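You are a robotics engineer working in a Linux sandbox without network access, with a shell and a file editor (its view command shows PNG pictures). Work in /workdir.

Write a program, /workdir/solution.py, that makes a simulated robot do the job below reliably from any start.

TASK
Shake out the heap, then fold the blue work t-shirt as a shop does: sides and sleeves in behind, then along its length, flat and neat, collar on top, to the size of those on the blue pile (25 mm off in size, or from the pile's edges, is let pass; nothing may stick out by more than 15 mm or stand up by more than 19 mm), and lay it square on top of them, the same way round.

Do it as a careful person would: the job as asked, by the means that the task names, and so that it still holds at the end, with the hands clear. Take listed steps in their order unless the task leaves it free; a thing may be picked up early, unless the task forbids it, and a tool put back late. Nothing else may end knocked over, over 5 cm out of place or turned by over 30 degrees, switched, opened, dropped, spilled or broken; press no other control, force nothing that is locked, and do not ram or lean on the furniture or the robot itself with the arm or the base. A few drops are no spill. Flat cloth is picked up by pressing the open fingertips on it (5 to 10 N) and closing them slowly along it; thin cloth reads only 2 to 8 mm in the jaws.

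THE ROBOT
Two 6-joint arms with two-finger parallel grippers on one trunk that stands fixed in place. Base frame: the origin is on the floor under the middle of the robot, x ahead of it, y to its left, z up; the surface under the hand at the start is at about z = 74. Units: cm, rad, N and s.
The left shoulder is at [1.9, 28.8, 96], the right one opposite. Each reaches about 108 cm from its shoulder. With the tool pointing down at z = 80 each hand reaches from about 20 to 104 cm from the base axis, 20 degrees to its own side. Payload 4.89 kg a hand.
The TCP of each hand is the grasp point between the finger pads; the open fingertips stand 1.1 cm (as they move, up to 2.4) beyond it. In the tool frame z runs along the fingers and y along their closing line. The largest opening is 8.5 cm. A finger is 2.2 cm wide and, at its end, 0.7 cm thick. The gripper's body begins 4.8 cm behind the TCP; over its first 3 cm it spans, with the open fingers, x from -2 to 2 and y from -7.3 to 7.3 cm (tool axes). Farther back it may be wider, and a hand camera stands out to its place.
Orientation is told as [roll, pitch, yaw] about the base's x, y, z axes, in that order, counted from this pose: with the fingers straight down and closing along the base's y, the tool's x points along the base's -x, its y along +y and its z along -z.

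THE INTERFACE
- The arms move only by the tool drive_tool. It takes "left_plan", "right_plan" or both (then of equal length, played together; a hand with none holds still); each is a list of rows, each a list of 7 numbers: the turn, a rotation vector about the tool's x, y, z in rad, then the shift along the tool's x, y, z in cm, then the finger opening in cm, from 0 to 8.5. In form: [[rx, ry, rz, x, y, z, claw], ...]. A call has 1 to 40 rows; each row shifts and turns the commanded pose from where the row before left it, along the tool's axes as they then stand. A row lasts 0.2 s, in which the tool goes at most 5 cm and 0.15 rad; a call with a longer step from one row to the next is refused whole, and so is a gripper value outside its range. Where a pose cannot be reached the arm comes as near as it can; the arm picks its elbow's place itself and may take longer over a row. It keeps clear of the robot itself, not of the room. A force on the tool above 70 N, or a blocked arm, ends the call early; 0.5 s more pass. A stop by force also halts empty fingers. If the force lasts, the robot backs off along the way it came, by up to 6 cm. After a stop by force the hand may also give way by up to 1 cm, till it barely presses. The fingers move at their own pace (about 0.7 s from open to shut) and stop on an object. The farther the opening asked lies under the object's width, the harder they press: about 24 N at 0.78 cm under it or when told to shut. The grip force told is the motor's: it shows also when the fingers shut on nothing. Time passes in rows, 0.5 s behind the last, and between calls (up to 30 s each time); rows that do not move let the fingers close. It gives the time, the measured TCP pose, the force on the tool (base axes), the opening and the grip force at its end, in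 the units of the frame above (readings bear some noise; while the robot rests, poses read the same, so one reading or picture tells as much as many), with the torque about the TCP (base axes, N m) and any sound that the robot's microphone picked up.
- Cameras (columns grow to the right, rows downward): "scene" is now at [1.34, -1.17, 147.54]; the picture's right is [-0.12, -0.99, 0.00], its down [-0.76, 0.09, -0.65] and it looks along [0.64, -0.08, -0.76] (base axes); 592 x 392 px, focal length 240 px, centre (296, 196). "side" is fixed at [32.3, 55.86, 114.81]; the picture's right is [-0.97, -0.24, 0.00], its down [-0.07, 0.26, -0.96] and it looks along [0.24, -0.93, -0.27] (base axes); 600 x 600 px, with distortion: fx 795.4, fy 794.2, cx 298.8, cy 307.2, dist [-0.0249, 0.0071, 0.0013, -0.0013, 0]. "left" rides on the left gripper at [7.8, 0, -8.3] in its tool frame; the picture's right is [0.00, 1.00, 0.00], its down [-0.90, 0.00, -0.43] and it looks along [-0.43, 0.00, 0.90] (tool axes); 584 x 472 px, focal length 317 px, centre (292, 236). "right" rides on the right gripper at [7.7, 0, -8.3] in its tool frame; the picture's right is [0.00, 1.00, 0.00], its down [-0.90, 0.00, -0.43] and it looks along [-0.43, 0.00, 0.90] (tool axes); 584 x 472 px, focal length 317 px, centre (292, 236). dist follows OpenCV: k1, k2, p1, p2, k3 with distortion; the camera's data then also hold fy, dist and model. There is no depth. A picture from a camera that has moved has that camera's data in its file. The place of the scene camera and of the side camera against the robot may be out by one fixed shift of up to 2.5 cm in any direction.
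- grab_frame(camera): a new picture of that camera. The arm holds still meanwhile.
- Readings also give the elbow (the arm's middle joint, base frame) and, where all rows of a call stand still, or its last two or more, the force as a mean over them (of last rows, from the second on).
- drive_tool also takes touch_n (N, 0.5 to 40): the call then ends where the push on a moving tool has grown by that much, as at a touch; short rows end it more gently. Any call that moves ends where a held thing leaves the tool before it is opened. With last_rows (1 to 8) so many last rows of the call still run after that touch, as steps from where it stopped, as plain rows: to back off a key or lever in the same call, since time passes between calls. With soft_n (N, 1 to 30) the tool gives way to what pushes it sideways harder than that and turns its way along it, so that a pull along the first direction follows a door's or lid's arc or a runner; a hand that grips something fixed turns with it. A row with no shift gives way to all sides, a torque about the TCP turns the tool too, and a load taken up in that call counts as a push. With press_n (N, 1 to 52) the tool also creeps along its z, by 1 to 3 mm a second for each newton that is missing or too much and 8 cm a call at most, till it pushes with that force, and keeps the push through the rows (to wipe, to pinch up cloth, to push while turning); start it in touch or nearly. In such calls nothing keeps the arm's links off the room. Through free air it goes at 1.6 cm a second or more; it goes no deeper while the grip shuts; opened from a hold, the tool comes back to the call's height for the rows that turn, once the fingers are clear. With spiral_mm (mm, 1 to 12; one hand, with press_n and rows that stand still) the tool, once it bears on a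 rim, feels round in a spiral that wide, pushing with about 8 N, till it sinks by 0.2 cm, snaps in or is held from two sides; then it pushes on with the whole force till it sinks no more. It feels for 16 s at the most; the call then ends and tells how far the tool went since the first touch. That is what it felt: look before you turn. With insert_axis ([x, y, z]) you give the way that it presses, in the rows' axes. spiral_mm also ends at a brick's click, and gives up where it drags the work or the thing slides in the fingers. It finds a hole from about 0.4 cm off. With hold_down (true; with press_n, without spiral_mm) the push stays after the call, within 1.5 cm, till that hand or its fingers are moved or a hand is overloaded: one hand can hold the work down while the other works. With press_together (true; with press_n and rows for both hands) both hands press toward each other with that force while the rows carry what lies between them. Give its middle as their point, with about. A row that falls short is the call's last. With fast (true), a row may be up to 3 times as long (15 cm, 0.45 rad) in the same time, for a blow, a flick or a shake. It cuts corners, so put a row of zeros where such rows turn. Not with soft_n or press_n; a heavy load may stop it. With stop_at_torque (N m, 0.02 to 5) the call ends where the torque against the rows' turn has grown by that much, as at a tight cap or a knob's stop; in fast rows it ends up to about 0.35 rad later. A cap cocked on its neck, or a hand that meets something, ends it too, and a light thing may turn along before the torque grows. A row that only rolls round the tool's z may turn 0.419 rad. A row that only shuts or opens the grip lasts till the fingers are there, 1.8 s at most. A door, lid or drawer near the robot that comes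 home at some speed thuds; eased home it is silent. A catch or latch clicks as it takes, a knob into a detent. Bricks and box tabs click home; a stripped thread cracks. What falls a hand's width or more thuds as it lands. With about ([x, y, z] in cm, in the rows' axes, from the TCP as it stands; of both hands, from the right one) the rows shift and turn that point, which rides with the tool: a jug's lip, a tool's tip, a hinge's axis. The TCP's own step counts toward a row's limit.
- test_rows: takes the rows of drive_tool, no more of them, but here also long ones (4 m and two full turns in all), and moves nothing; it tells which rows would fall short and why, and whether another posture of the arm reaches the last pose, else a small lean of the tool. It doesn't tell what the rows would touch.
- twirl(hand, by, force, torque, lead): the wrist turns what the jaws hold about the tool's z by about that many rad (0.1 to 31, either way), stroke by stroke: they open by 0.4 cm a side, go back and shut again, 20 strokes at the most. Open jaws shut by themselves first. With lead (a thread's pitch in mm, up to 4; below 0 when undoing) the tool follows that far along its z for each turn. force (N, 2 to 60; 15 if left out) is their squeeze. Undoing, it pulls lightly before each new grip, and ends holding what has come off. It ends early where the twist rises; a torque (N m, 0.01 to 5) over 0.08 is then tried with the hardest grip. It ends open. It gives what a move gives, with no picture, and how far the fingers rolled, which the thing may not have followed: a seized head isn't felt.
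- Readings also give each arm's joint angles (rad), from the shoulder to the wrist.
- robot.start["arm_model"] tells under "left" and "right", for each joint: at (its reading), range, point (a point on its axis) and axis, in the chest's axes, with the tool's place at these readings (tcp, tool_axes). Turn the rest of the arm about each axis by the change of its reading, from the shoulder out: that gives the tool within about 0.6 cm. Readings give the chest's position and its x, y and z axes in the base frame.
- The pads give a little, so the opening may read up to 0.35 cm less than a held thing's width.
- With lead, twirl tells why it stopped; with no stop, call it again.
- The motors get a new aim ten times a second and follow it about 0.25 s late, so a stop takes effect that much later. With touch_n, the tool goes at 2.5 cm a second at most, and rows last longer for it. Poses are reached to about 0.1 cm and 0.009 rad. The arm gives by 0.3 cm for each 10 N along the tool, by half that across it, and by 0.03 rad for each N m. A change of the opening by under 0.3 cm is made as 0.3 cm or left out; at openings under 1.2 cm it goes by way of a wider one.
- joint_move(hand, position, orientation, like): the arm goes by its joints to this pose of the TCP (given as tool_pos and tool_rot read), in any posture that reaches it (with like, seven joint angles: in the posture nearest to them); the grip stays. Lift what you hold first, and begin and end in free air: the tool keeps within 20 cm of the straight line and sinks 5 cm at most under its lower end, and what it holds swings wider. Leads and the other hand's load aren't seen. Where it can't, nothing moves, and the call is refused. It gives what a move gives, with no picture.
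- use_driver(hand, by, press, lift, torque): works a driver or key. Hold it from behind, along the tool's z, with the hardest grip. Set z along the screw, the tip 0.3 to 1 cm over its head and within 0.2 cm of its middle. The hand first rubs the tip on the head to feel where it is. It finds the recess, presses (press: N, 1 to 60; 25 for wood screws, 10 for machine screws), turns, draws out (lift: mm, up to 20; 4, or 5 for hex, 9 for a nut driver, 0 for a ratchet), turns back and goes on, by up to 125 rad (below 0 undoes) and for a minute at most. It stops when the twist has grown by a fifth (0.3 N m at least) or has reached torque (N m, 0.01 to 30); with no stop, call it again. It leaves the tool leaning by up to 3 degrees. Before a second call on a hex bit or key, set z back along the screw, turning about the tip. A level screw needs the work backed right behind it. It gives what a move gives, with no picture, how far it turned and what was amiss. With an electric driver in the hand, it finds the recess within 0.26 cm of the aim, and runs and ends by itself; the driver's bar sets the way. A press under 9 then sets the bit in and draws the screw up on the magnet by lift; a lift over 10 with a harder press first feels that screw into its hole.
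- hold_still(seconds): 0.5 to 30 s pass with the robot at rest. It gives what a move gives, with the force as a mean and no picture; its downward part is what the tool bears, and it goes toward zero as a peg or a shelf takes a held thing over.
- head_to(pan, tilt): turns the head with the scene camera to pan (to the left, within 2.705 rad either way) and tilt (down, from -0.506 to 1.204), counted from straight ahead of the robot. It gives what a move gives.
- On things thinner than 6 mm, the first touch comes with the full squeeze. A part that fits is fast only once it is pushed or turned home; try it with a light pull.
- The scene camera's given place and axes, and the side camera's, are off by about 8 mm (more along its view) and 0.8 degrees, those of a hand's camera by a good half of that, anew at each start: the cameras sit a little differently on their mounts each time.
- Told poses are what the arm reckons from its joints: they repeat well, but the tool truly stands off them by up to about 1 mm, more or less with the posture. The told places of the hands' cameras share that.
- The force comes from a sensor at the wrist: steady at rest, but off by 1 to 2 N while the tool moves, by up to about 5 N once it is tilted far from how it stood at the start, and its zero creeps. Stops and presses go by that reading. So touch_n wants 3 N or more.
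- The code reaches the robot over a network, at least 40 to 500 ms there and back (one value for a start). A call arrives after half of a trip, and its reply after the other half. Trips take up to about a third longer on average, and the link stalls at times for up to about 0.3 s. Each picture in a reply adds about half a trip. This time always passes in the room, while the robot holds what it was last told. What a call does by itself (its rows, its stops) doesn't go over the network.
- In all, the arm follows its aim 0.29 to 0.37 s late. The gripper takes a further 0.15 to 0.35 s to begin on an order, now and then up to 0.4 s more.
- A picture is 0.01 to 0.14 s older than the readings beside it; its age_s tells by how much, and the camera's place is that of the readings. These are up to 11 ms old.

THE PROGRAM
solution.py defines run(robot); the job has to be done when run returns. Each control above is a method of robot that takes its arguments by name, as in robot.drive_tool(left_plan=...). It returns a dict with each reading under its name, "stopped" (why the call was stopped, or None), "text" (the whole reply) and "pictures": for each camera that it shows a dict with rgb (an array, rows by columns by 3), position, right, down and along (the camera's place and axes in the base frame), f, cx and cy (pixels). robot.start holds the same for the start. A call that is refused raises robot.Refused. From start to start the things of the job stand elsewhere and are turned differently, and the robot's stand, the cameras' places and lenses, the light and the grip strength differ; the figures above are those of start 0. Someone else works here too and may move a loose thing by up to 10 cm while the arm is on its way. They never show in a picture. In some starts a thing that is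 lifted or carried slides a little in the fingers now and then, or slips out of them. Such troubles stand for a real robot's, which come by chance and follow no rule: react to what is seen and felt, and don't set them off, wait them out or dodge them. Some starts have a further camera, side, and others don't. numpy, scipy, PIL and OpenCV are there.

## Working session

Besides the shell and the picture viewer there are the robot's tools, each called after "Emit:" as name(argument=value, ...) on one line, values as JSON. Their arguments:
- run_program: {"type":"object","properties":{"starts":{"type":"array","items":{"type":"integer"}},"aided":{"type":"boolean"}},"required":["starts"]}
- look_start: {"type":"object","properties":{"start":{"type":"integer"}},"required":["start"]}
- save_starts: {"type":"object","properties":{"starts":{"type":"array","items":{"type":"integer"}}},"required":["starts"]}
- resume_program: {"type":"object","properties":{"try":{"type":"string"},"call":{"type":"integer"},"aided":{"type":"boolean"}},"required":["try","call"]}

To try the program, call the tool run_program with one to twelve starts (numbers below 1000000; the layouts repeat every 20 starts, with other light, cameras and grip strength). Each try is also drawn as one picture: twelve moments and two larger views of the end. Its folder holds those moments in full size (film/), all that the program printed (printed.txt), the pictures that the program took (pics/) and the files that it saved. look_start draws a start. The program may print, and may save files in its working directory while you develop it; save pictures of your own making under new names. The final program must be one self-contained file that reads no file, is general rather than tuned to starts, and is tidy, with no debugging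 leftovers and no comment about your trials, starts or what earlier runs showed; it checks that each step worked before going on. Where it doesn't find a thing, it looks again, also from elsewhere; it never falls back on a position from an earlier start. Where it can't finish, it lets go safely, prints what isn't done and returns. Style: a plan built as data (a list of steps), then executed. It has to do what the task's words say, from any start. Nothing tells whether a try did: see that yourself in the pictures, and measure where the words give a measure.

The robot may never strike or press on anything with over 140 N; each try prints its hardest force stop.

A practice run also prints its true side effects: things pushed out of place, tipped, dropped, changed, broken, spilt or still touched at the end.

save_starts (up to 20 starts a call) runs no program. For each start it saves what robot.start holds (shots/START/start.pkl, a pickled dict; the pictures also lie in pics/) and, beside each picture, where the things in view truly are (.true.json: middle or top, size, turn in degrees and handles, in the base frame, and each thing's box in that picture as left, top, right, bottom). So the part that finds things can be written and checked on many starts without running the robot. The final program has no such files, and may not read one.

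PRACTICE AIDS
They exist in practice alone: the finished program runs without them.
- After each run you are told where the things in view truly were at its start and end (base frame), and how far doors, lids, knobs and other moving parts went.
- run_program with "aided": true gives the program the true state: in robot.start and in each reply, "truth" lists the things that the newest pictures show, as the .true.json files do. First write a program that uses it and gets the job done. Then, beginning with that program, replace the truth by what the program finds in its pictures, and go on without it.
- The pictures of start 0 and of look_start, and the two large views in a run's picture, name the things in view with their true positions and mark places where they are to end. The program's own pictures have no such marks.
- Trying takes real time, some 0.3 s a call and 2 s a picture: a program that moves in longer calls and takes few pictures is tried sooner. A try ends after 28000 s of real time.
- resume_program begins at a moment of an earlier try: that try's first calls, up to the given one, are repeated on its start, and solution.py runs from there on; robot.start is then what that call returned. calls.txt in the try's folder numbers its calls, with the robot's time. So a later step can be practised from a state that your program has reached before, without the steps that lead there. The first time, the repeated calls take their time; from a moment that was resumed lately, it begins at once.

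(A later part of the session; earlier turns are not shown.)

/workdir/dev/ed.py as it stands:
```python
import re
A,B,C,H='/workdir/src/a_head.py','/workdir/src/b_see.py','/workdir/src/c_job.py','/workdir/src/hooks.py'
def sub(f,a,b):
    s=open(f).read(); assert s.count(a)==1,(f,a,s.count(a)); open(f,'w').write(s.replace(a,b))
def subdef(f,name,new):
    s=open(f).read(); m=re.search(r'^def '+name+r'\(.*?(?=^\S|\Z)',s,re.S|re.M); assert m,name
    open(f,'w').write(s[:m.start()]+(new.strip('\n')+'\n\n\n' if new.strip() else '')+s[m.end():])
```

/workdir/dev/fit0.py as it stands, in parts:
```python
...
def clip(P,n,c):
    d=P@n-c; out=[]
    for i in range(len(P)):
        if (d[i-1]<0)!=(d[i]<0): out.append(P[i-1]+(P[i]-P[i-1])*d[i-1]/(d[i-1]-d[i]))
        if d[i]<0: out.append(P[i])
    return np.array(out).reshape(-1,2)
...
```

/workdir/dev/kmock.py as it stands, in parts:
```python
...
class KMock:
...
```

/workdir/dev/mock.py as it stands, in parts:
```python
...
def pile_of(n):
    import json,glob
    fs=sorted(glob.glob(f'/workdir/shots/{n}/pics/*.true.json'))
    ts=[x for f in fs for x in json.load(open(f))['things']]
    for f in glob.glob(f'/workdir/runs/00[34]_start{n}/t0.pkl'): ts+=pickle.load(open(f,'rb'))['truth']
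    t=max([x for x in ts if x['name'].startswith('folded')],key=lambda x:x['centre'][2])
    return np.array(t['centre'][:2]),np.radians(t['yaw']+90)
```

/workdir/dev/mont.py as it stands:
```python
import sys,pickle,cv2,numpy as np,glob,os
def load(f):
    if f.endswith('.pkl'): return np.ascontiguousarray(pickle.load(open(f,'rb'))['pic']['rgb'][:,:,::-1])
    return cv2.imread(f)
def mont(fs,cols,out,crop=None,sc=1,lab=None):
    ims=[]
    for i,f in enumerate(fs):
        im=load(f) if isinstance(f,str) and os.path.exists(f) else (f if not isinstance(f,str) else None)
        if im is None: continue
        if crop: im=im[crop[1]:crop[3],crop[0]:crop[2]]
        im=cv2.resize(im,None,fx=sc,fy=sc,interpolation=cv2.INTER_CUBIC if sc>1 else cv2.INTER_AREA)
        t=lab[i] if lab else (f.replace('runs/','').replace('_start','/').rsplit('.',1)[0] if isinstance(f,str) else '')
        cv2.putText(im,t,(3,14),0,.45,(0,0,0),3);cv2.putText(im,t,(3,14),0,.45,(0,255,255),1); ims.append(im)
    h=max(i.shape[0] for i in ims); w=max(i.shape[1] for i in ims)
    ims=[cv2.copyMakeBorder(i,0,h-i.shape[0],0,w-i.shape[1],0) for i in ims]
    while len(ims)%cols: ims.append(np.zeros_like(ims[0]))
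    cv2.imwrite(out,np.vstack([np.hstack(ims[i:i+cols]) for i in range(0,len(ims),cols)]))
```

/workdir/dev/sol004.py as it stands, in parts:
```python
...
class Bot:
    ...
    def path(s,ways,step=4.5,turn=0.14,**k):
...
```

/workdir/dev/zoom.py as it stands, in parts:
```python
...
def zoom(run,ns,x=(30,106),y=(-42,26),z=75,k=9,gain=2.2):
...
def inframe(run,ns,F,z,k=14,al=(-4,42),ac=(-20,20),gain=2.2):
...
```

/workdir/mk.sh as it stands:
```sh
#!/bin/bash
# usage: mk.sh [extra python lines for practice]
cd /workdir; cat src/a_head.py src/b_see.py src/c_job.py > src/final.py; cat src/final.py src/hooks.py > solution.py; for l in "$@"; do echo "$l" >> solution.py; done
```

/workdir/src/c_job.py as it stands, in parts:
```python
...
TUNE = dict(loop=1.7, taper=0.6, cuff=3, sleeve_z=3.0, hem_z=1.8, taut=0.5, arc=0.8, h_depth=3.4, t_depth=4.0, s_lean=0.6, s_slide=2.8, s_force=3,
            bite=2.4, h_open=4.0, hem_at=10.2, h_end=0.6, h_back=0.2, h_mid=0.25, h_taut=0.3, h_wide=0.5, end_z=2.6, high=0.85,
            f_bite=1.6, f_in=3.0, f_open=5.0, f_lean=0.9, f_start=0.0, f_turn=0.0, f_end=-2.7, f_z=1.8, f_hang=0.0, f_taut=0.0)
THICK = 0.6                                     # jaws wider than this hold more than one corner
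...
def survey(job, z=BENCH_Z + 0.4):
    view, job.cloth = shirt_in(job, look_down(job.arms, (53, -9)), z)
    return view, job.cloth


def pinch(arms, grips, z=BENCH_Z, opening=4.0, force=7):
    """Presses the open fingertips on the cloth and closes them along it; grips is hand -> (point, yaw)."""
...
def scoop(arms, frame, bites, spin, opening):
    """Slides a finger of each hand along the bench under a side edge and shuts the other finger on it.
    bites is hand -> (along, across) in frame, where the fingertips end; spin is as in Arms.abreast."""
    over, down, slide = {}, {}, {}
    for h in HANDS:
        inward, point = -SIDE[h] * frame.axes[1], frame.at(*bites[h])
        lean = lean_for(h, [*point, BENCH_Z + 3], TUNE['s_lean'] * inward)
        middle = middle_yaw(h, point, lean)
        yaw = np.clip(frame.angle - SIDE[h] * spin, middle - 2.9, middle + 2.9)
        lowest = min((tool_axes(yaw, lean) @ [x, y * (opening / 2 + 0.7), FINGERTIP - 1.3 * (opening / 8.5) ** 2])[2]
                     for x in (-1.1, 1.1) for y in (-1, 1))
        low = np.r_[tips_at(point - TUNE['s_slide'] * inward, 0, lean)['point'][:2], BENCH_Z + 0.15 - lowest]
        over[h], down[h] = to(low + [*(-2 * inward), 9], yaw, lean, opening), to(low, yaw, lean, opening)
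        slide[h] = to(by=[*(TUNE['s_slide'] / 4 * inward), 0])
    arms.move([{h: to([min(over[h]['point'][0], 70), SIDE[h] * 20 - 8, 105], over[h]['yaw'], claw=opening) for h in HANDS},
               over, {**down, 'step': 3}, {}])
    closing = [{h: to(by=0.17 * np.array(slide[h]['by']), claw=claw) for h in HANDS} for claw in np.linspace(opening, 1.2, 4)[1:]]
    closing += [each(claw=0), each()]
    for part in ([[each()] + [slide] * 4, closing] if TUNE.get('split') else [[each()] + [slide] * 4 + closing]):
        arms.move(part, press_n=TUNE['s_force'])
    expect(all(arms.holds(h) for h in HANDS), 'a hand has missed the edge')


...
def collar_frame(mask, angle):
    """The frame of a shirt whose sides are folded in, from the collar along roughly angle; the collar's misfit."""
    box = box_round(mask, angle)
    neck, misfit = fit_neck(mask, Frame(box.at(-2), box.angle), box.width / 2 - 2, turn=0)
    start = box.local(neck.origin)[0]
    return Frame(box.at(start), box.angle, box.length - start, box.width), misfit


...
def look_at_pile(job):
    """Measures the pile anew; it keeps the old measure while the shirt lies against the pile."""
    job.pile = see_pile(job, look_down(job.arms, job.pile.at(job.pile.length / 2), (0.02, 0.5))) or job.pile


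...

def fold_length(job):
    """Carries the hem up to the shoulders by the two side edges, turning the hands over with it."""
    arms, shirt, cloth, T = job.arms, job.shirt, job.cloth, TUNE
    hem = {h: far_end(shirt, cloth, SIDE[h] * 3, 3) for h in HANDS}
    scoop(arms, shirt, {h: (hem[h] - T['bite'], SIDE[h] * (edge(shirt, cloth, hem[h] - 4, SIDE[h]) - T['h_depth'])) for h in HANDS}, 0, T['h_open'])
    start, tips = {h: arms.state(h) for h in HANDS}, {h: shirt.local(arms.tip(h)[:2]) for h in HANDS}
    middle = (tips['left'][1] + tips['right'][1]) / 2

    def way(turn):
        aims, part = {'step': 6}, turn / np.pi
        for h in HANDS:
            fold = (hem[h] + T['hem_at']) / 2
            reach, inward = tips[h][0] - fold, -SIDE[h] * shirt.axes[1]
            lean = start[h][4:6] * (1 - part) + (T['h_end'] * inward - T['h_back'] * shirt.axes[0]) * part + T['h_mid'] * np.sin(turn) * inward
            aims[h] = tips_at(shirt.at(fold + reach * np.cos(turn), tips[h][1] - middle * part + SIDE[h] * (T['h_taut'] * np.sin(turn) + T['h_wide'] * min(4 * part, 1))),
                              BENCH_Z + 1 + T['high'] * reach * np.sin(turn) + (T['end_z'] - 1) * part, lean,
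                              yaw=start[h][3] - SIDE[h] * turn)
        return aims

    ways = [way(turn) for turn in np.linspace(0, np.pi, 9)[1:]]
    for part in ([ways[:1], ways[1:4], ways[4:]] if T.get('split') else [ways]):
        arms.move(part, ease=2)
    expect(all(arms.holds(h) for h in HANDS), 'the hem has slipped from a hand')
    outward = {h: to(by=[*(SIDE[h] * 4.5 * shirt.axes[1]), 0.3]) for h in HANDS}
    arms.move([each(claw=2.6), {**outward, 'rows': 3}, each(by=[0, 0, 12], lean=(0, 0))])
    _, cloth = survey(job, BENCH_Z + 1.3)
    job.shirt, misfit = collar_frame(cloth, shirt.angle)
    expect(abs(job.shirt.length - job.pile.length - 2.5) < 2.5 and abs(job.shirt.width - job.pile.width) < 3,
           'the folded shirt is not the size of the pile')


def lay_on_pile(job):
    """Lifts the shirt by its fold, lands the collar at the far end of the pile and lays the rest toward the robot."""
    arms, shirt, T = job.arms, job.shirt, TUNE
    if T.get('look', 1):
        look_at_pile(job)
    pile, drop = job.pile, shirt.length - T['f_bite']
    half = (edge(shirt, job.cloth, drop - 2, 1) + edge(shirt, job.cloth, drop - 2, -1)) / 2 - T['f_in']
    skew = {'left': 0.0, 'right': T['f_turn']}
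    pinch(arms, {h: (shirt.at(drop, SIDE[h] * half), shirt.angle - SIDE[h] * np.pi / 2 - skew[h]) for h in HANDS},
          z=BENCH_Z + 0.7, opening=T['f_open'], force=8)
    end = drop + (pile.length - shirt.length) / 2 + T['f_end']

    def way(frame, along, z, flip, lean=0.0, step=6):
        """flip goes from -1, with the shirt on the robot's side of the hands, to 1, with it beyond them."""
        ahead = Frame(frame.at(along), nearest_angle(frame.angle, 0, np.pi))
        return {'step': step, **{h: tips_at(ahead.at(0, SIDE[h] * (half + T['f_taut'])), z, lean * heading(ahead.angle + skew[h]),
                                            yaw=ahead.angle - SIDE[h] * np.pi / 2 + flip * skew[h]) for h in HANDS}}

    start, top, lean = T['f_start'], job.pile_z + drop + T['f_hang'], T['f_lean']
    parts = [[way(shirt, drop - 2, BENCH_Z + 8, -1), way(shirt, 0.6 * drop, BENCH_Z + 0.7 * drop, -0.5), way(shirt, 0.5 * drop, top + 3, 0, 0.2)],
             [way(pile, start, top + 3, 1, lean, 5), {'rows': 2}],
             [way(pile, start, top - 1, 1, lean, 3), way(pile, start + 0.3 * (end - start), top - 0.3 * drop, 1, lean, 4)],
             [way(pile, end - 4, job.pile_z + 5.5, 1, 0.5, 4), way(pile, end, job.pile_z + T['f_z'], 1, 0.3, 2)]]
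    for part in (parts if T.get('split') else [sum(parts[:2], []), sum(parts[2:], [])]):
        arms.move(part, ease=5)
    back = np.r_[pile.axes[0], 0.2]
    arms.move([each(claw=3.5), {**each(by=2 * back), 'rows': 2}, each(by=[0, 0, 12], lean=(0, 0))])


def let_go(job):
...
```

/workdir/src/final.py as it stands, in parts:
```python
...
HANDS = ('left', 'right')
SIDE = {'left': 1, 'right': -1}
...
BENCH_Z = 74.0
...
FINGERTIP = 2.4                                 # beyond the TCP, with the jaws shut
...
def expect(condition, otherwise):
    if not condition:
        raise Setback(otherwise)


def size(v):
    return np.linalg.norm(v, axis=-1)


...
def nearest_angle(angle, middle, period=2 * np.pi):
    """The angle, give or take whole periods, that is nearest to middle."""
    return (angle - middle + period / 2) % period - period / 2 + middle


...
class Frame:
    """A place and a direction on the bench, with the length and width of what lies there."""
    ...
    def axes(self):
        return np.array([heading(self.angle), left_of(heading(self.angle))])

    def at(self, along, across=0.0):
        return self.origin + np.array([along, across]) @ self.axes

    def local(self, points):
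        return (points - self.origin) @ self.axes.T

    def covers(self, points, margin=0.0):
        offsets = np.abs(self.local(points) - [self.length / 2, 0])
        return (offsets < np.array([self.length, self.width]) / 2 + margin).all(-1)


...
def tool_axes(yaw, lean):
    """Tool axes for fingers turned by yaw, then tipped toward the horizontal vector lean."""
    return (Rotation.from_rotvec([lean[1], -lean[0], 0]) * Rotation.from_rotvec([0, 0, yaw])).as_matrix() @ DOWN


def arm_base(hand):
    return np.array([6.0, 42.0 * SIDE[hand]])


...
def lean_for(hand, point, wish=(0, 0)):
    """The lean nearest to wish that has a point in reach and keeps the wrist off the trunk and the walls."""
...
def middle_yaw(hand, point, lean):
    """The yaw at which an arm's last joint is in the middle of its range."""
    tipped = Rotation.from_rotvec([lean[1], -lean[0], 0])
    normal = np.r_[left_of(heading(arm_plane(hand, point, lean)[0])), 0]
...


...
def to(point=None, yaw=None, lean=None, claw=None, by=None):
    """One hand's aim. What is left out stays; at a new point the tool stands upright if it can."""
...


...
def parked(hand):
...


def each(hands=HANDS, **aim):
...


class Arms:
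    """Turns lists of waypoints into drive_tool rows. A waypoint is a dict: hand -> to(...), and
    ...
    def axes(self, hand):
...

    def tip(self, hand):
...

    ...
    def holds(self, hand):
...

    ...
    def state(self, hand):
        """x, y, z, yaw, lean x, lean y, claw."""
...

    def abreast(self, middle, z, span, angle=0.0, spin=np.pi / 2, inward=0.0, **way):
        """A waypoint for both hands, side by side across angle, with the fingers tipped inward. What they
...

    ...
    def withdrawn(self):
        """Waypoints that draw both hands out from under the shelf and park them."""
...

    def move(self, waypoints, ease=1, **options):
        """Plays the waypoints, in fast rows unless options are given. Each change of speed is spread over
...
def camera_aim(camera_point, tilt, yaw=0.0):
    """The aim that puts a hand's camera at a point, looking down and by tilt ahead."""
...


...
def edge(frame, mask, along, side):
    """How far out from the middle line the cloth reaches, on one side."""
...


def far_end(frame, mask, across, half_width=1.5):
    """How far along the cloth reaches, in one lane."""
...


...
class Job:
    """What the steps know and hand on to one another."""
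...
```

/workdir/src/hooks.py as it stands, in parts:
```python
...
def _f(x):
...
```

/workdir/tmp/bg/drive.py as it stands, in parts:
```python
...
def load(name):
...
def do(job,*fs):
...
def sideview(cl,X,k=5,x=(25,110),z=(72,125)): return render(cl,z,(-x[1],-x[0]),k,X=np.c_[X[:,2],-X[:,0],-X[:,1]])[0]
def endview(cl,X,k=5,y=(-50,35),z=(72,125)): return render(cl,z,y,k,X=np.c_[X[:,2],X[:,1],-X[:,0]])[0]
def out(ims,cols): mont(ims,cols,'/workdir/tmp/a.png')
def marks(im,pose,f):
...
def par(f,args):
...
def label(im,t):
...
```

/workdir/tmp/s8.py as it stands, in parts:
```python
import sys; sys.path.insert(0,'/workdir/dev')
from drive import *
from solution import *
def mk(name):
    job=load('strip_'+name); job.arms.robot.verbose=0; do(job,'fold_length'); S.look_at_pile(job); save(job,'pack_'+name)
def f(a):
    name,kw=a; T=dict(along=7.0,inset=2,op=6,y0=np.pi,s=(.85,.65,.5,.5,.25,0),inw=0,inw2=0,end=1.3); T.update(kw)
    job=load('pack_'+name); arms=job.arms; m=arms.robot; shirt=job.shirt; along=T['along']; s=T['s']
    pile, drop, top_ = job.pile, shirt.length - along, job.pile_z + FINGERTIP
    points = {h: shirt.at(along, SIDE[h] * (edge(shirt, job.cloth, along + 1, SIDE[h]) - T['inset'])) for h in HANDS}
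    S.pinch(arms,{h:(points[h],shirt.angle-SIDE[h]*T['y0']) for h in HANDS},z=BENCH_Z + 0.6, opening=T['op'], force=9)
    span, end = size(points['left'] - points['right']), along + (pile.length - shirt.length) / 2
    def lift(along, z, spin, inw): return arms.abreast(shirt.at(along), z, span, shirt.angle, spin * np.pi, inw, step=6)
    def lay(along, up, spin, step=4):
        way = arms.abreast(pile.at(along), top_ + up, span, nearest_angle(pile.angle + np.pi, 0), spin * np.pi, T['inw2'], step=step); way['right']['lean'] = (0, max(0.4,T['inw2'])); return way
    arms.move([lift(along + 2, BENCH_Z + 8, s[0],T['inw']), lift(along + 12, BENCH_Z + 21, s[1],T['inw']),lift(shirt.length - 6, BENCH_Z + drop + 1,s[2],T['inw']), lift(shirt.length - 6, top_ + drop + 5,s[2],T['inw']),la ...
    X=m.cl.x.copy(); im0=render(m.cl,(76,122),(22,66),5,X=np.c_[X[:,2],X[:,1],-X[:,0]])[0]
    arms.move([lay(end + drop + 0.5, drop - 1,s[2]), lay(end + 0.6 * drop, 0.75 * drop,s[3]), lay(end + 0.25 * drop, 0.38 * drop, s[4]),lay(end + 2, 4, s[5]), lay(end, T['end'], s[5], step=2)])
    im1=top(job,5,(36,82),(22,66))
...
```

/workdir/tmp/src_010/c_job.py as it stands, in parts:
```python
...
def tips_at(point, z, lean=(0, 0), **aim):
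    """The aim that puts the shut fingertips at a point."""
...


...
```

```bash
cd /workdir; cp src/c_job.py tmp/c_job_016.py; python - <<'E'
import sys,re; sys.path.insert(0,'dev')
from ed import *
s=open(C).read()
s=re.sub(r"TUNE = dict\(.*?\)\nTHICK","""TUNE = dict(loop=1.7, taper=0.6, cuff=3, sleeve_z=3.0, hem_z=1.8, taut=0.5, arc=0.8, s_lean=0.6, s_slide=2.0, s_force=3,
            d_along=5.6, d_depth=2.8, d_open=4.0, d_wide=1.2, d_back=5.0, d_up=33.0, d_trail=46.0, d_len=37.2, d_loop=1.5, d_high=0.9, d_in=0.6, d_mid=0.7, d_z=2.6,
            g_along=11.0, g_depth=3.6, g_open=5.0, f_bite=1.6, f_in=4.0, f_open=5.0, g_up=8.0, g_z=1.8, g_rim=2.0, g_dx=0.0)
THICK""",s,flags=re.S)
open(C,'w').write(s)
subdef(C,'scoop','''
def scoop(arms, frame, bites, opening):
    """Slides one finger along the bench against a side edge and shuts the other finger on it.
    bites is hand -> (along, across) in frame, where the fingertips end."""
    over, down, slide = {}, {}, {}
    for h, bite in bites.items():
        inward, point = -np.sign(bite[1]) * frame.axes[1], frame.at(*bite)
        lean, yaw = lean_for(h, [*point, BENCH_Z + 3], TUNE['s_lean'] * inward), nearest_angle(frame.angle, -SIDE[h] * np.pi / 2)
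        lowest = min((tool_axes(yaw, lean) @ [x, y * (opening / 2 + 0.7), FINGERTIP - 1.3 * (opening / 8.5) ** 2])[2]
                     for x in (-1.1, 1.1) for y in (-1, 1))
        low = np.r_[tips_at(point - TUNE['s_slide'] * inward, 0, lean)['point'][:2], BENCH_Z + 0.15 - lowest]
        over[h], down[h] = to(low + [*(-2 * inward), 9], yaw, lean, opening), to(low, yaw, lean, opening)
        slide[h] = np.r_[inward, 0]
    arms.move([{h: to([min(over[h]['point'][0], 70), SIDE[h] * 20 - 8, 105], over[h]['yaw'], claw=opening) for h in bites},
               over, {**down, 'step': 3}, {}])
    strokes = [(0, opening)] + [(TUNE['s_slide'] / 3, opening)] * 3 + [(0.12, claw) for claw in np.linspace(opening, 1.2, 4)[1:]] + [(0, 0)] * 2
    arms.move([{h: to(by=way * slide[h], claw=claw) for h in bites} for way, claw in strokes], press_n=TUNE['s_force'])
    expect(all(arms.holds(h) for h in bites), 'a hand has missed the edge')
''')
sub(C,"lean, yaw = lean_for(h, [*point, BENCH_Z + 3], TUNE['s_lean'] * inward), nearest_angle(frame.angle, -SIDE[h] * np.pi / 2)",
      "lean = lean_for(h, [*point, BENCH_Z + 3], TUNE['s_lean'] * inward)\n        middle = middle_yaw(h, point, lean)\n        yaw = np.clip(nearest_angle(frame.angle + np.pi, -SIDE[h] * np.pi / 2), middle - 2.9, middle + 2.9)")
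subdef(C,'fold_length','''
def fold_length(job):
    """Lifts the shirt by its shoulders, which draws it nearer, and lays the chest over the hem."""
    arms, shirt, cloth, T = job.arms, job.shirt, job.cloth, TUNE
    grip = T['d_along']
    scoop(arms, shirt, {h: (grip, SIDE[h] * (edge(shirt, cloth, grip + 1, SIDE[h]) - T['d_depth'])) for h in HANDS}, T['d_open'])
    arms.half_turn = {h: 0.0 for h in HANDS}
    span = size(arms.tip('left') - arms.tip('right')) + 2 * T['d_wide']

    def way(along, up, spin, inward=T['d_mid'], step=6):
        return {**arms.abreast(shirt.at(along), BENCH_Z + FINGERTIP + up, span, shirt.angle, spin * np.pi, inward), 'step': step}

    hem = grip - T['d_back'] + T['d_trail'] + shirt.length - 68.7
    fold, reach = hem - (shirt.length - T['d_len'] - T['d_loop']), T['d_len'] - grip
    parts = [[way(grip, 6, 0.88, 0.6), way(grip - T['d_back'] / 2, 18, 0.7), way(grip - T['d_back'], T['d_up'], 0.58), {'rows': 2}],
             [way(fold + reach * np.sin(turn), T['d_z'] + (T['d_high'] * reach - T['d_z']) * np.cos(turn), 0.35 * np.cos(turn)) for turn in (0, 0.4, 0.8)],
             [way(fold + reach * np.sin(turn), T['d_z'] + (T['d_high'] * reach - T['d_z']) * np.cos(turn), 0.3 * np.cos(turn), T['d_in'], 4) for turn in (1.2, np.pi / 2)]]
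    for part in (parts if T.get('split') else [sum(parts, [])]):
        arms.move(part, ease=3)
    expect(all(arms.holds(h) for h in HANDS), 'a shoulder has slipped from the hand')
    outward = {h: to(by=[*(SIDE[h] * 4.5 * shirt.axes[1]), 0.3]) for h in HANDS}
    arms.move([each(claw=2.6), {**outward, 'rows': 3}, each(by=[0, 0, 12], lean=(0, 0)), *arms.withdrawn()])
    _, cloth = survey(job, BENCH_Z + 1.5)
    job.shirt, misfit = collar_frame(cloth, shirt.angle + np.pi)
    expect(abs(job.shirt.length - job.pile.length) < 2.5 and abs(job.shirt.width - job.pile.width) < 3,
           'the folded shirt is not the size of the pile')
''')
subdef(C,'lay_on_pile','''
def lay_on_pile(job):
    """Takes all layers at the side next to the pile and draws the shirt up on to it, lying flat."""
    arms, shirt, T = job.arms, job.shirt, TUNE
    if T.get('look', 1):
        look_at_pile(job)
    pile = job.pile
    goal = Frame(pile.at((pile.length - shirt.length) / 2 + T['g_dx']), nearest_angle(pile.angle, shirt.angle))
    side = edge(shirt, job.cloth, T['g_along'], -1)
    lanes = [lane for lane in np.arange(T['f_in'] - side, 0) if size(goal.at(shirt.length - 2, lane) - arm_base('right')) < 103]
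    lane = lanes[0] if lanes else 0.0
    bites = {'left': (T['g_along'], T['g_rim'] - side), 'right': (far_end(shirt, job.cloth, lane) - T['f_bite'], lane)}
    arms.move([dict(left=parked('left'))])
    pinch(arms, {'right': (shirt.at(*bites['right']), nearest_angle(shirt.angle + np.pi / 2, np.pi / 2))}, z=BENCH_Z + 0.7, opening=T['f_open'], force=8)
    scoop(arms, shirt, {'left': (T['g_along'], T['g_depth'] - side)}, T['g_open'])
    yaws = {h: arms.state(h)[3] for h in HANDS}

    def way(part, z, step=4):
        frame = Frame(shirt.origin + part * (goal.origin - shirt.origin), shirt.angle + part * (goal.angle - shirt.angle))
        return {'step': step, **{h: tips_at(frame.at(*bites[h]), z, yaw=yaws[h] + frame.angle - shirt.angle) for h in HANDS}}

    top = job.pile_z
    parts = [[way(0.05, BENCH_Z + 4, 2), way(0.25, top + T['g_up']), way(0.55, top + T['g_up'])], [way(0.9, top + T['g_z'] + 2), way(1, top + T['g_z'], 2)]]
    for part in (parts if T.get('split') else [sum(parts, [])]):
        arms.move(part, ease=3)
    away = {'left': -2.5 * pile.axes[1], 'right': 2 * pile.axes[0]}
    arms.move([each(claw=3.5), {'rows': 2, **{h: to(by=[*away[h], 0.4]) for h in HANDS}}, each(by=[0, 0, 12]),
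               dict(right=to([45, 0, 110], 0))])
''')
open('tmp/s8.py','w').write('''import sys; sys.path.insert(0,'/workdir/dev')
from drive import *
base=dict(S.TUNE,split=1)
def f(a):
    name,kw=a; S.TUNE.clear(); S.TUNE.update(base); S.TUNE.update(kw); job=load('strip_'+name); job.arms.robot.verbose=1; do(job,'fold_length'); m=job.arms.robot
    cs=sorted({fr[0] for fr in m.film}); ims=[]
    for c in cs[1:3]:
        n,x,pose=[fr for fr in m.film if fr[0]==c][-1]; ims.append(marks(sideview(m.cl,x,4,(28,95),(72,122)),pose,lambda p:((p[0]-28)*4,(122-p[2])*4)))
    ims+=[label(top(job,4,(42,92),(-32,12)),name+str(list(kw.items())).replace("'",'').replace(' ',''))]; L=S._f(job.shirt)
    hem=m.cl.x[m.cl.P[:,0]>68,:2]; print(L,'hem along',job.shirt.local(hem)[:,0].mean().round(1))
    m.film=[]; do(job,'lay_on_pile'); cs=sorted({fr[0] for fr in m.film}); print(cs)
    n,x,pose=[fr for fr in m.film if fr[0]==cs[-3]][-1]
    ims.append(endview(m.cl,x,4,(-5,55),(72,122)))
    ims.append(top(job,4,(36,86),(22,66))); ims.append(top(job,4,(36,86),(22,66),under=True))
    loc=job.pile.local(m.cl.x[:,:2]); print(name,kw,'extent',loc.min(0).round(1),loc.max(0).round(1),S._f(job.pile))
    return np.hstack(ims)
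V=eval(sys.argv[1]); out(par(f,[(n,v) for n in sys.argv[2] for v in V]),1)
''')
E
./mk.sh; time python tmp/s8.py "[{}]" ab
```

```text
   scoop left layers 2 [[3, 15], [6, 9], [6, 12], [6, 15]]
   scoop right layers 2 [[3, -9], [6, -15], [6, -12], [6, -9]]
SETBACK fold_length the folded shirt is not the size of the pile
F(88.0,-6.0,182.9deg,37.8x33.7) hem along 9.2
   grip right layers 2 [[33, 12], [36, 15]]
   scoop left layers 2 [[9, 15], [12, 15], [12, 21], [12, 24]]
call 75 ['move', 'lay_on_pile', 'do', 'f'] {'arms': (13, [3.2, 3.0, 3.0])}
call 76 ['move', 'lay_on_pile', 'do', 'f'] {'arms': (0, [3.4, 3.0, 3.0])}
call 77 ['move', 'lay_on_pile', 'do', 'f'] {'arms': (4, [3.2, 0.0, 3.0])}
[72, 73, 74, 75, 76, 77, 78]
a {} extent [  1.4 -18.1] [43.2 33.1] F(78.0,49.4,196.0deg,36.6x27.5)
   scoop left layers 2 [[3, 12], [3, 15], [6, 9], [6, 12], [6, 15], [6, 18]]
   scoop right layers 2 [[3, -12], [6, -15], [6, -12], [6, -9]]
F(87.4,-4.7,184.4deg,38.0x28.6) hem along 9.0
   grip right layers 4 [[36, 12], [36, 18], [36, 21], [39, 18], [39, 21], [42, 12], [42, 18]]
   scoop left layers 4 [[9, 12], [12, 12], [12, 18], [12, 21], [66, 12], [66, 15], [69, 12], [69, 15]]
call 77 ['move', 'lay_on_pile', 'do', 'f'] {'arms': (4, [2.6, 0.0, 3.0])}
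[72, 73, 74, 75, 76, 77, 78]
b {} extent [  0.3 -14.9] [38.6 15. ] F(78.0,49.4,196.0deg,36.6x27.5)
real	1m16.379s
user	2m11.997s
sys	0m0.472s
```

View /workdir/tmp/a.png

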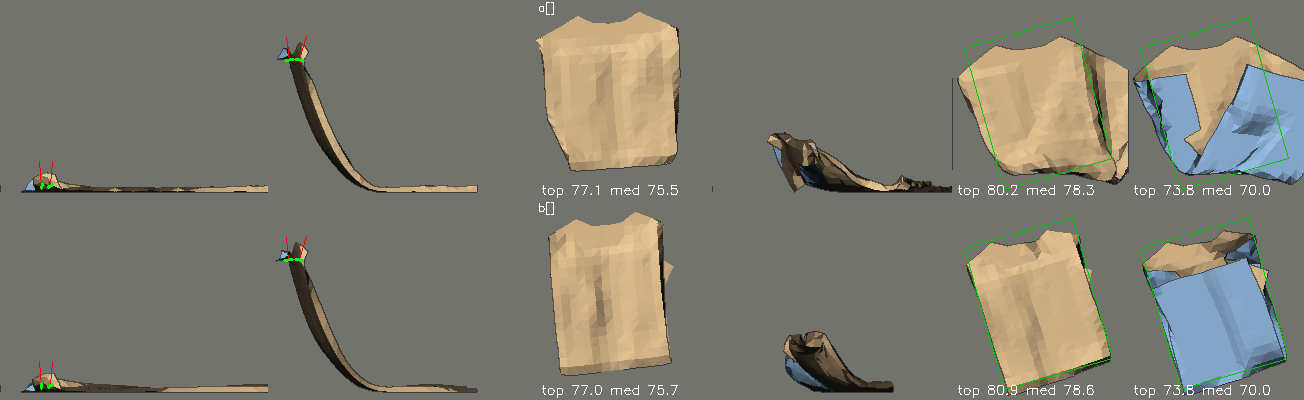

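```bash
cd /workdir; cat dev/kmock.py | head -90; grep -n "def caps" -A22 dev/kin.py dev/kmock.py | head -50
```

```text
import sys,os; sys.path.insert(0,'/workdir/dev')
from kin import *
import kin,pickle
def segd(a,b,c,d):
    t=np.linspace(0,1,9)[:,None]; return np.linalg.norm((a+t*(b-a))[:,None]-(c+t*(d-c))[None],axis=2).min()
def caps(h,q):
    x,Q,P,A=ARM[h].fk(q); o=A[1]*(1 if h=='left' else -1)
    return [(P[1],P[2]-o*13.2,6),(P[2],P[3],5),(P[3]+o*3,P[4],4.5),(P[4]+(P[4]-x+Q[:,2]*24.2)*.3,x-Q[:,2]*24.2,4.2),(x-Q[:,2]*27,x-Q[:,2]*9,4.2),(x-Q[:,2]*8,x,3),(x+Q@[7.8,0,-8.3],x+Q@[7.8,0,-8.3],2.5),(x+Q@[0,5,-6],x+Q@[0,-5,-6],2.3)],P
class KMock:
    class Refused(Exception): pass
    def __init__(s,n,pics):
        s.start=pickle.load(open(f'/workdir/shots/{n}/start.pkl','rb')); s.t=0; s.pics=pics; s.n=0
        s.start['truth']=__import__('json').load(open(f'/workdir/shots/{n}/pics/000_scene.true.json'))['things']
        s.q={h:np.array(s.start[h+'_joint angles'])[[0,1,3,4,5,6]] for h in ARM}; s.w={h:8.5 for h in ARM}
    def rep(s,**k):
        s.n+=1; o=dict(t=round(s.t,1),stopped=None,text='',pictures={})
        for h in ARM:
            x,Q,_,_=ARM[h].fk(s.q[h]); o[h+'_tool_pos']=x.round(2).tolist(); o[h+'_tool_rot']=Rot.from_matrix(Q@R0.T).as_euler('xyz').tolist(); o[h+'_grip_width']=max(s.w[h],.35); o[h+'_wrist_force']=[0,0,0]
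        return {**o,**k}
    def head_to(s,**k): s.t+=1.2; return s.rep()
    def hold_still(s,seconds): s.t+=seconds; return s.rep()
    def grab_frame(s,camera):
        d=s.pics(camera,s); return s.rep(pictures={camera:d['pic']},truth=d['truth'])
    def drive_tool(s,fast=False,**k):
        pl={h:k[h+'_plan'] for h in ARM if h+'_plan' in k}; cur={h:ARM[h].fk(s.q[h])[:2] for h in pl}; N=len(list(pl.values())[0]); assert N<=40; msgs={}
        for i in range(N):
            for h in pl:
                r=np.array(pl[h][i]); assert np.linalg.norm(r[:3])<=.15*(3 if fast else 1)+1e-6 and np.linalg.norm(r[3:6])<=5*(3 if fast else 1)+1e-6 and 0<=r[6]<=8.5,r
                x,Q=cur[h]; cur[h]=(x+Q@r[3:6],Q@Rot.from_rotvec(r[:3]).as_matrix()); s.w[h]=r[6]
                q,e=ARM[h].ik(*cur[h],s.q[h]); dq=np.abs(q-s.q[h]).max(); s.q[h]=q
                if e>.4: msgs[h+' short']=(i,round(e,1),cur[h][0].round())
                if dq>.7: msgs[h+' jointstep']=(i,round(dq,2))
                if abs(np.sin(q[4]))<.2: msgs[h+' singular']=(i,)
            C={h:caps(h,s.q[h]) for h in ARM}
            if C['right'][1][3][1]<-52.5: msgs['right wall']=(i,C['right'][1][3].round())
            if C['left'][1][3][1]>61: msgs['left wall']=(i,C['left'][1][3].round())
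            for h in ARM:
                for a,b_,r in C[h][0]:
                    for p in (a,b_):
                        if p[0]+r>83 and p[2]+r>131: msgs[h+' shelf']=(i,p.round())
            g=min((segd(a,b_,c,d)-r-r2,ia,ib) for ia,(a,b_,r) in enumerate(C['left'][0]) for ib,(c,d,r2) in enumerate(C['right'][0]))
            if g[0]<4 and g[0]<msgs.get('arms',(0,[9]))[1][0]: msgs['arms']=(i,np.round(g,1).tolist())
                
            if 'touch_n' in k and s.touch(s): break
        s.t+=N*.2+.7
        if msgs: print('call',s.n+1,[f.function for f in __import__('inspect').stack()[4:8]],msgs)
        if 'touch_n' in k: return s.rep(stopped='touch')
        return s.rep()
dev/kmock.py:6:def caps(h,q):
dev/kmock.py-7-    x,Q,P,A=ARM[h].fk(q); o=A[1]*(1 if h=='left' else -1)
dev/kmock.py-8-    return [(P[1],P[2]-o*13.2,6),(P[2],P[3],5),(P[3]+o*3,P[4],4.5),(P[4]+(P[4]-x+Q[:,2]*24.2)*.3,x-Q[:,2]*24.2,4.2),(x-Q[:,2]*27,x-Q[:,2]*9,4.2),(x-Q[:,2]*8,x,3),(x+Q@[7.8,0,-8.3],x+Q@[7.8,0,-8.3],2.5),(x+Q@[0,5,-6],x+Q@[0,-5,-6],2.3)],P
dev/kmock.py-9-class KMock:
dev/kmock.py-10-    class Refused(Exception): pass
dev/kmock.py-11-    def __init__(s,n,pics):
dev/kmock.py-12-        s.start=pickle.load(open(f'/workdir/shots/{n}/start.pkl','rb')); s.t=0; s.pics=pics; s.n=0
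dev/kmock.py-13-        s.start['truth']=__import__('json').load(open(f'/workdir/shots/{n}/pics/000_scene.true.json'))['things']
dev/kmock.py-14-        s.q={h:np.array(s.start[h+'_joint angles'])[[0,1,3,4,5,6]] for h in ARM}; s.w={h:8.5 for h in ARM}
dev/kmock.py-15-    def rep(s,**k):
dev/kmock.py-16-        s.n+=1; o=dict(t=round(s.t,1),stopped=None,text='',pictures={})
dev/kmock.py-17-        for h in ARM:
dev/kmock.py-18-            x,Q,_,_=ARM[h].fk(s.q[h]); o[h+'_tool_pos']=x.round(2).tolist(); o[h+'_tool_rot']=Rot.from_matrix(Q@R0.T).as_euler('xyz').tolist(); o[h+'_grip_width']=max(s.w[h],.35); o[h+'_wrist_force']=[0,0,0]
dev/kmock.py-19-        return {**o,**k}
dev/kmock.py-20-    def head_to(s,**k): s.t+=1.2; return s.rep()
dev/kmock.py-21-    def hold_still(s,seconds): s.t+=seconds; return s.rep()
dev/kmock.py-22-    def grab_frame(s,camera):
dev/kmock.py-23-        d=s.pics(camera,s); return s.rep(pictures={camera:d['pic']},truth=d['truth'])
dev/kmock.py-24-    def drive_tool(s,fast=False,**k):
dev/kmock.py-25-        pl={h:k[h+'_plan'] for h in ARM if h+'_plan' in k}; cur={h:ARM[h].fk(s.q[h])[:2] for h in pl}; N=len(list(pl.values())[0]); assert N<=40; msgs={}
dev/kmock.py-26-        for i in range(N):
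dev/kmock.py-27-            for h in pl:
dev/kmock.py-28-                r=np.array(pl[h][i]); assert np.linalg.norm(r[:3])<=.15*(3 if fast else 1)+1e-6 and np.linalg.norm(r[3:6])<=5*(3 if fast else 1)+1e-6 and 0<=r[6]<=8.5,r
```

```bash
cd /workdir; python - <<'E'
import sys; sys.path.insert(0,'dev')
from ed import *
sub(C,"""tips_at(frame.at(*bites[h]), z, yaw=yaws[h] + frame.angle - shirt.angle) for h in HANDS}}""",
"""tips_at(frame.at(*bites[h]), z, leans[h] @ frame.axes * min(part / 0.25, 1),
                                            yaw=yaws[h] + frame.angle - shirt.angle) for h in HANDS}}""")
sub(C,"""    yaws = {h: arms.state(h)[3] for h in HANDS}
""","""    yaws, leans = {h: arms.state(h)[3] for h in HANDS}, {'left': np.array(T['l_lean']), 'right': np.array(T['r_lean'])}
""")
sub(C,"g_dx=0.0","g_dx=0.0, l_lean=(0, 0), r_lean=(0, -0.7)")
open('tmp/k1.py','w').write('''import sys,os; sys.path.insert(0,'/workdir/dev'); sys.path.insert(0,'/workdir/src')
import kmock; from kmock import *
from mock import pile_of
import final as S
def one(n,x0=86,y0=-6,a0=4):
    m=KMock(n,None); m.touch=lambda s:False; job=S.Job(S.Arms(m)); c,a=pile_of(n); F=S.Frame(np.array(c),a); job.pile=S.Frame(F.at(18),a+np.pi,36,27.5); job.pile_z=77.7
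    job.shirt=S.Frame(np.array([x0,y0*1.]),np.radians(180+a0),37,28.5); job.cloth=job.shirt.covers(S.GRID)
    job.arms.move([dict(left=S.camera_aim([53,-9,126],.72),right=S.parked('right'))]); print('layout',n)
    try: S.lay_on_pile(job); job.arms.move([{h:S.parked(h) for h in S.HANDS}])
    except S.Setback as e: print(e)
S.TUNE.update(look=0); S.TUNE.update(eval(sys.argv[1]))
for n in eval(sys.argv[2]): one(n)
''')
E
./mk.sh; python tmp/k1.py "{}" "range(20)" 2>&1 | cut -c1-220
```

```text
layout 0
layout 1
call 7 ['one', '<module>'] {'arms': (21, [3.9, 3.0, 4.0])}
call 8 ['one', '<module>'] {'arms': (0, [3.9, 3.0, 4.0])}
layout 2
layout 3
layout 4
call 7 ['one', '<module>'] {'arms': (21, [4.0, 3.0, 4.0])}
call 8 ['one', '<module>'] {'arms': (0, [4.0, 3.0, 4.0])}
layout 5
layout 6
layout 7
layout 8
layout 9
layout 10
layout 11
layout 12
layout 13
layout 14
layout 15
layout 16
layout 17
layout 18
layout 19
```

```bash
cd /workdir; ./mk.sh "TUNE.update(split=1,look=0)" "_S.update(go_on=['size of'],film=('fold_length','lay_on_pile'),profile=1,close=1,stop_at=('fold_length','lay_on_pile'),resume=('fold_length',(78.2,49.2,197.0,36.3,27.3),77.65,[-2.1,3.3,-5.1,-0.1,-0.6,-0.5],0.06))"
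```

```text
(no output)
```

Emit:
resume_program(try="014_start4", call=131, aided=true)

```text
start 4: the program ran to its end; ended at 381 s after 60 calls; force stops 0; side effects: none; picture: runs/017_start4/film.png
truly, at the start (base frame, cm): blue work t-shirt middle [59.4, -6.6, 78.6], its own corners (two of the hem, then the upper outer ends) [[69.2, -10.9, 74.2], [66.0, -9.0, 74.1], [69.0, -2.7, 77.0], [69.0, -4.1, 74.4]], the middle of its top edge [53.6, -4.5, 81.9], 12% lying open
truly, at the end (base frame, cm): blue work t-shirt middle [55.4, 40.1, 78.4], its own corners (two of the hem, then the upper outer ends) [[60.4, 35.9, 80.0], [64.2, 32.1, 76.6], [62.3, 18.7, 74.7], [65.2, 53.4, 78.4]], the middle of its top edge [75.0, 48.9, 78.1], 38% lying open
The shirt lies folded on the pile.
```

```bash
cd /workdir; cat runs/017_start4/log.txt | cut -c1-260; ls runs/017_start4 | tr '\n' ' '
```

```text
#1 t=294.6 dt=2.1 n=6 r=3 |[57.8,-9.0,115.8] w=8.53 F=[0,0,0] |[38.1,-38.0,132.1] w=4.05 F=[0,0,0] 
#2 pic left [78.4,[[101.2,-0.1,75.6],[102.5,-10.1,76.4],[46.8,-14.4,76.1],[44.8,-4.4,75.7]],[35.8,-9.4,74.2],0.55]
#3 t=297.1 dt=2.5 n=2 r=3 |[63.0,-8.9,120.1] w=8.53 F=[1,0,0] |[38.0,-38.0,132.0] w=4.05 F=[0,0,0] 
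  neck (F(33.9,-9.3,2.9deg,0.0x0.0),0.2)
  collar (F(33.9,-8.6,2.9deg,68.7x28.3),0.2) ((14.0,14.5),(14.3,14.5),(14.2,14.3),(14.2,14.1),(14.1,14.2),(14.0,14.1),(14.0,14.0),(13.9,13.9),(14.1,13.7),(13.8,13.7),(13.3,13.3))
STEP fold_length F(33.9,-8.6,2.9deg,68.7x28.3)
#5 t=302.1 dt=5.0 n=17 r=11 |[38.7,6.3,77.3] w=4.05 F=[0,0,0] |[40.4,-23.4,77.5] w=4.05 F=[2,2,0] 
#6 t=309.9 dt=7.8 n=9 r=86 |[38.9,3.4,76.6] w=0.4 F=[0,1,2] |[40.3,-20.5,76.8] w=0.47 F=[2,2,4] 
#7 t=314.1 dt=4.2 n=12 r=36 |[33.7,4.8,108.8] w=0.35 F=[0,0,-1] |[35.6,-21.6,108.9] w=0.45 F=[2,2,-1] 
#8 t=318.2 dt=4.1 n=10 r=38 |[72.4,7.0,96.5] w=0.35 F=[0,0,-1] |[73.8,-20.1,96.3] w=0.45 F=[2,3,0] 
#9 t=320.9 dt=2.7 n=8 r=33 |[81.2,7.0,78.6] w=0.35 F=[0,0,0] |[82.6,-19.4,78.6] w=0.45 F=[2,2,0] 
#10 t=325.6 dt=4.7 n=14 r=43 |[37.8,46.1,131.8] w=3.95 F=[0,0,0] |[38.0,-38.0,132.0] w=4.05 F=[0,0,0] 
#11 t=328.6 dt=3.0 n=6 r=4 |[58.5,-8.7,115.8] w=8.53 F=[0,0,-1] |[38.0,-38.1,132.0] w=4.05 F=[0,0,0] 
#12 pic left [78.8,[[73.8,-1.5,74.7],[75.1,-9.6,75.4],[71.1,-21.4,75.0],[70.4,8.6,75.2]],[85.7,-7.2,74.2],0.35]
#13 t=331.1 dt=2.5 n=2 r=4 |[62.7,-9.1,120.0] w=8.53 F=[1,0,0] |[38.0,-38.0,132.0] w=4.05 F=[0,0,0] 
  neck (F(86.9,-7.1,180.4deg,0.0x0.0),0.35)
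  collar (F(86.9,-5.9,180.4deg,38.9x33.4),0.35) ((15.3,14.7),(16.8,16.8),(17.7,17.3),(15.9,15.8),(15.6,15.4),(15.6,14.4))
SETBACK fold_length the folded shirt is not the size of the pile
#15 t=333.6 dt=2.5 n=6 r=3 |[69.2,22.7,86.6] w=8.53 F=[-1,0,-1] |[38.0,-37.9,132.0] w=4.05 F=[0,0,0] 
#17 t=335.6 dt=2.0 n=3 r=2 |[69.1,22.5,111.6] w=8.53 F=[-1,0,0] |[38.0,-38.0,132.0] w=4.05 F=[0,0,0] 
STEP lay_on_pile F(86.9,-5.9,180.4deg,38.9x33.4)
#18 t=337.7 dt=2.1 n=6 r=3 |[38.1,46.2,131.9] w=4.05 F=[0,0,0] |[38.0,-38.0,132.0] w=4.05 F=[0,0,0] 
  pinch (right) (([49.6,6.1],-1.56))
#19 t=340.4 dt=2.7 n=9 r=10 |[38.1,46.2,131.9] w=4.05 F=[0,0,0] |[49.6,6.1,77.6] w=5.05 F=[0,0,0] 
#20 t=348.1 dt=7.7 n=8 r=121 |[38.1,46.2,132.0] w=4.05 F=[0,0,0] |[49.6,6.2,77.2] w=0.8 F=[-2,-1,8] 
#21 t=352.5 dt=4.4 n=12 r=42 |[75.8,10.3,77.4] w=5.05 F=[0,0,1] |[49.6,6.2,77.2] w=0.75 F=[0,0,7] 
#22 t=358.5 dt=6.0 n=9 r=87 |[75.8,7.6,76.9] w=0.45 F=[-1,1,2] |[49.6,6.2,77.2] w=0.75 F=[0,0,7] 
#23 t=363.1 dt=4.6 n=13 r=52 |[69.6,36.8,88.0] w=0.45 F=[0,-1,-1] |[44.3,28.9,87.2] w=0.68 F=[2,2,0] 
#24 t=366.5 dt=3.4 n=10 r=48 |[64.7,58.8,81.7] w=0.45 F=[0,-2,1] |[40.8,48.9,81.5] w=0.68 F=[3,0,5] 
#25 t=371.7 dt=5.2 n=10 r=48 |[64.0,61.1,93.9] w=3.52 F=[0,-1,0] |[45.1,0.2,109.9] w=3.48 F=[0,0,0] 
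#26 t=374.1 dt=2.4 n=5 r=2 |[64.5,43.9,115.2] w=8.47 F=[-1,0,-1] |[38.0,-37.9,132.0] w=4.0 F=[0,0,0] 
#27 pic left [83.2,[[60.4,35.9,80.0],[64.2,32.1,76.6],[62.3,18.7,74.7],[65.2,53.4,78.4]],[75.0,48.9,78.1],0.38]
#28 t=375.5 dt=1.4 n=2 r=1 |[69.0,43.9,118.2] w=8.47 F=[0,0,0] |[38.1,-38.1,132.1] w=4.0 F=[0,0,0] 
#30 t=378.2 dt=2.7 n=6 r=2 |[61.1,15.4,84.9] w=8.47 F=[1,-1,1] |[38.1,-38.1,132.0] w=4.0 F=[0,0,0] 
#32 t=381.4 dt=3.2 n=6 r=2 |[37.9,46.0,132.0] w=4.0 F=[0,0,0] |[38.0,-38.0,132.0] w=4.0 F=[0,0,0] 
calls.txt film film.png log.txt p002.pkl p004.pkl p012.pkl p014.pkl p016.pkl p027.pkl p029.pkl p031.pkl pics printed.txt s005_scene.jpg s006_left.jpg s006_right.jpg s006_scene.jpg s007_scene.jpg s008_scene.jpg s009_scene.jpg s015_scene.jpg s019_scene.jpg s020_left.jpg s020_right.jpg s020_scene.jpg s021_scene.jpg s022_left.jpg s022_right.jpg s022_scene.jpg s023_scene.jpg s024_scene.jpg s025_scene.jpg s030_scene.jpg solution.py texts.txt v004_setup.pkl v014_fold_length.pkl v029_pile.pkl 
```

```bash
cd /workdir; python - <<'E'
import sys,glob; sys.path.insert(0,'dev')
from zoom import *
from mont import *
r='017_start4'
P=Frame(np.array([78.2,49.2]),np.radians(197),36.3,27.3)
a=inframe(r,(27,29),P,80,k=9,al=(-8,44),ac=(-22,30))
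cv2.rectangle(a,(int((22-14.3)*9),int(7.6*9)),(int((22+14.3)*9),int(44.8*9)),(0,200,0),1)
b=zoom(r,(12,14),x=(42,94),y=(-32,20),z=76,k=9)
def sc(n,x,y): return cv2.resize(load(f'runs/{r}/s{n:03d}_scene.jpg')[y:y+234,x:x+234],None,fx=2,fy=2,interpolation=cv2.INTER_CUBIC)
mont([sc(7,210,100),sc(8,210,80),sc(9,210,80),b,sc(22,150,80),sc(23,80,80),a,load(f'runs/{r}/p016.pkl')[:468,58:526]],4,'tmp/a.png')
E
```

```text
(no output)
```

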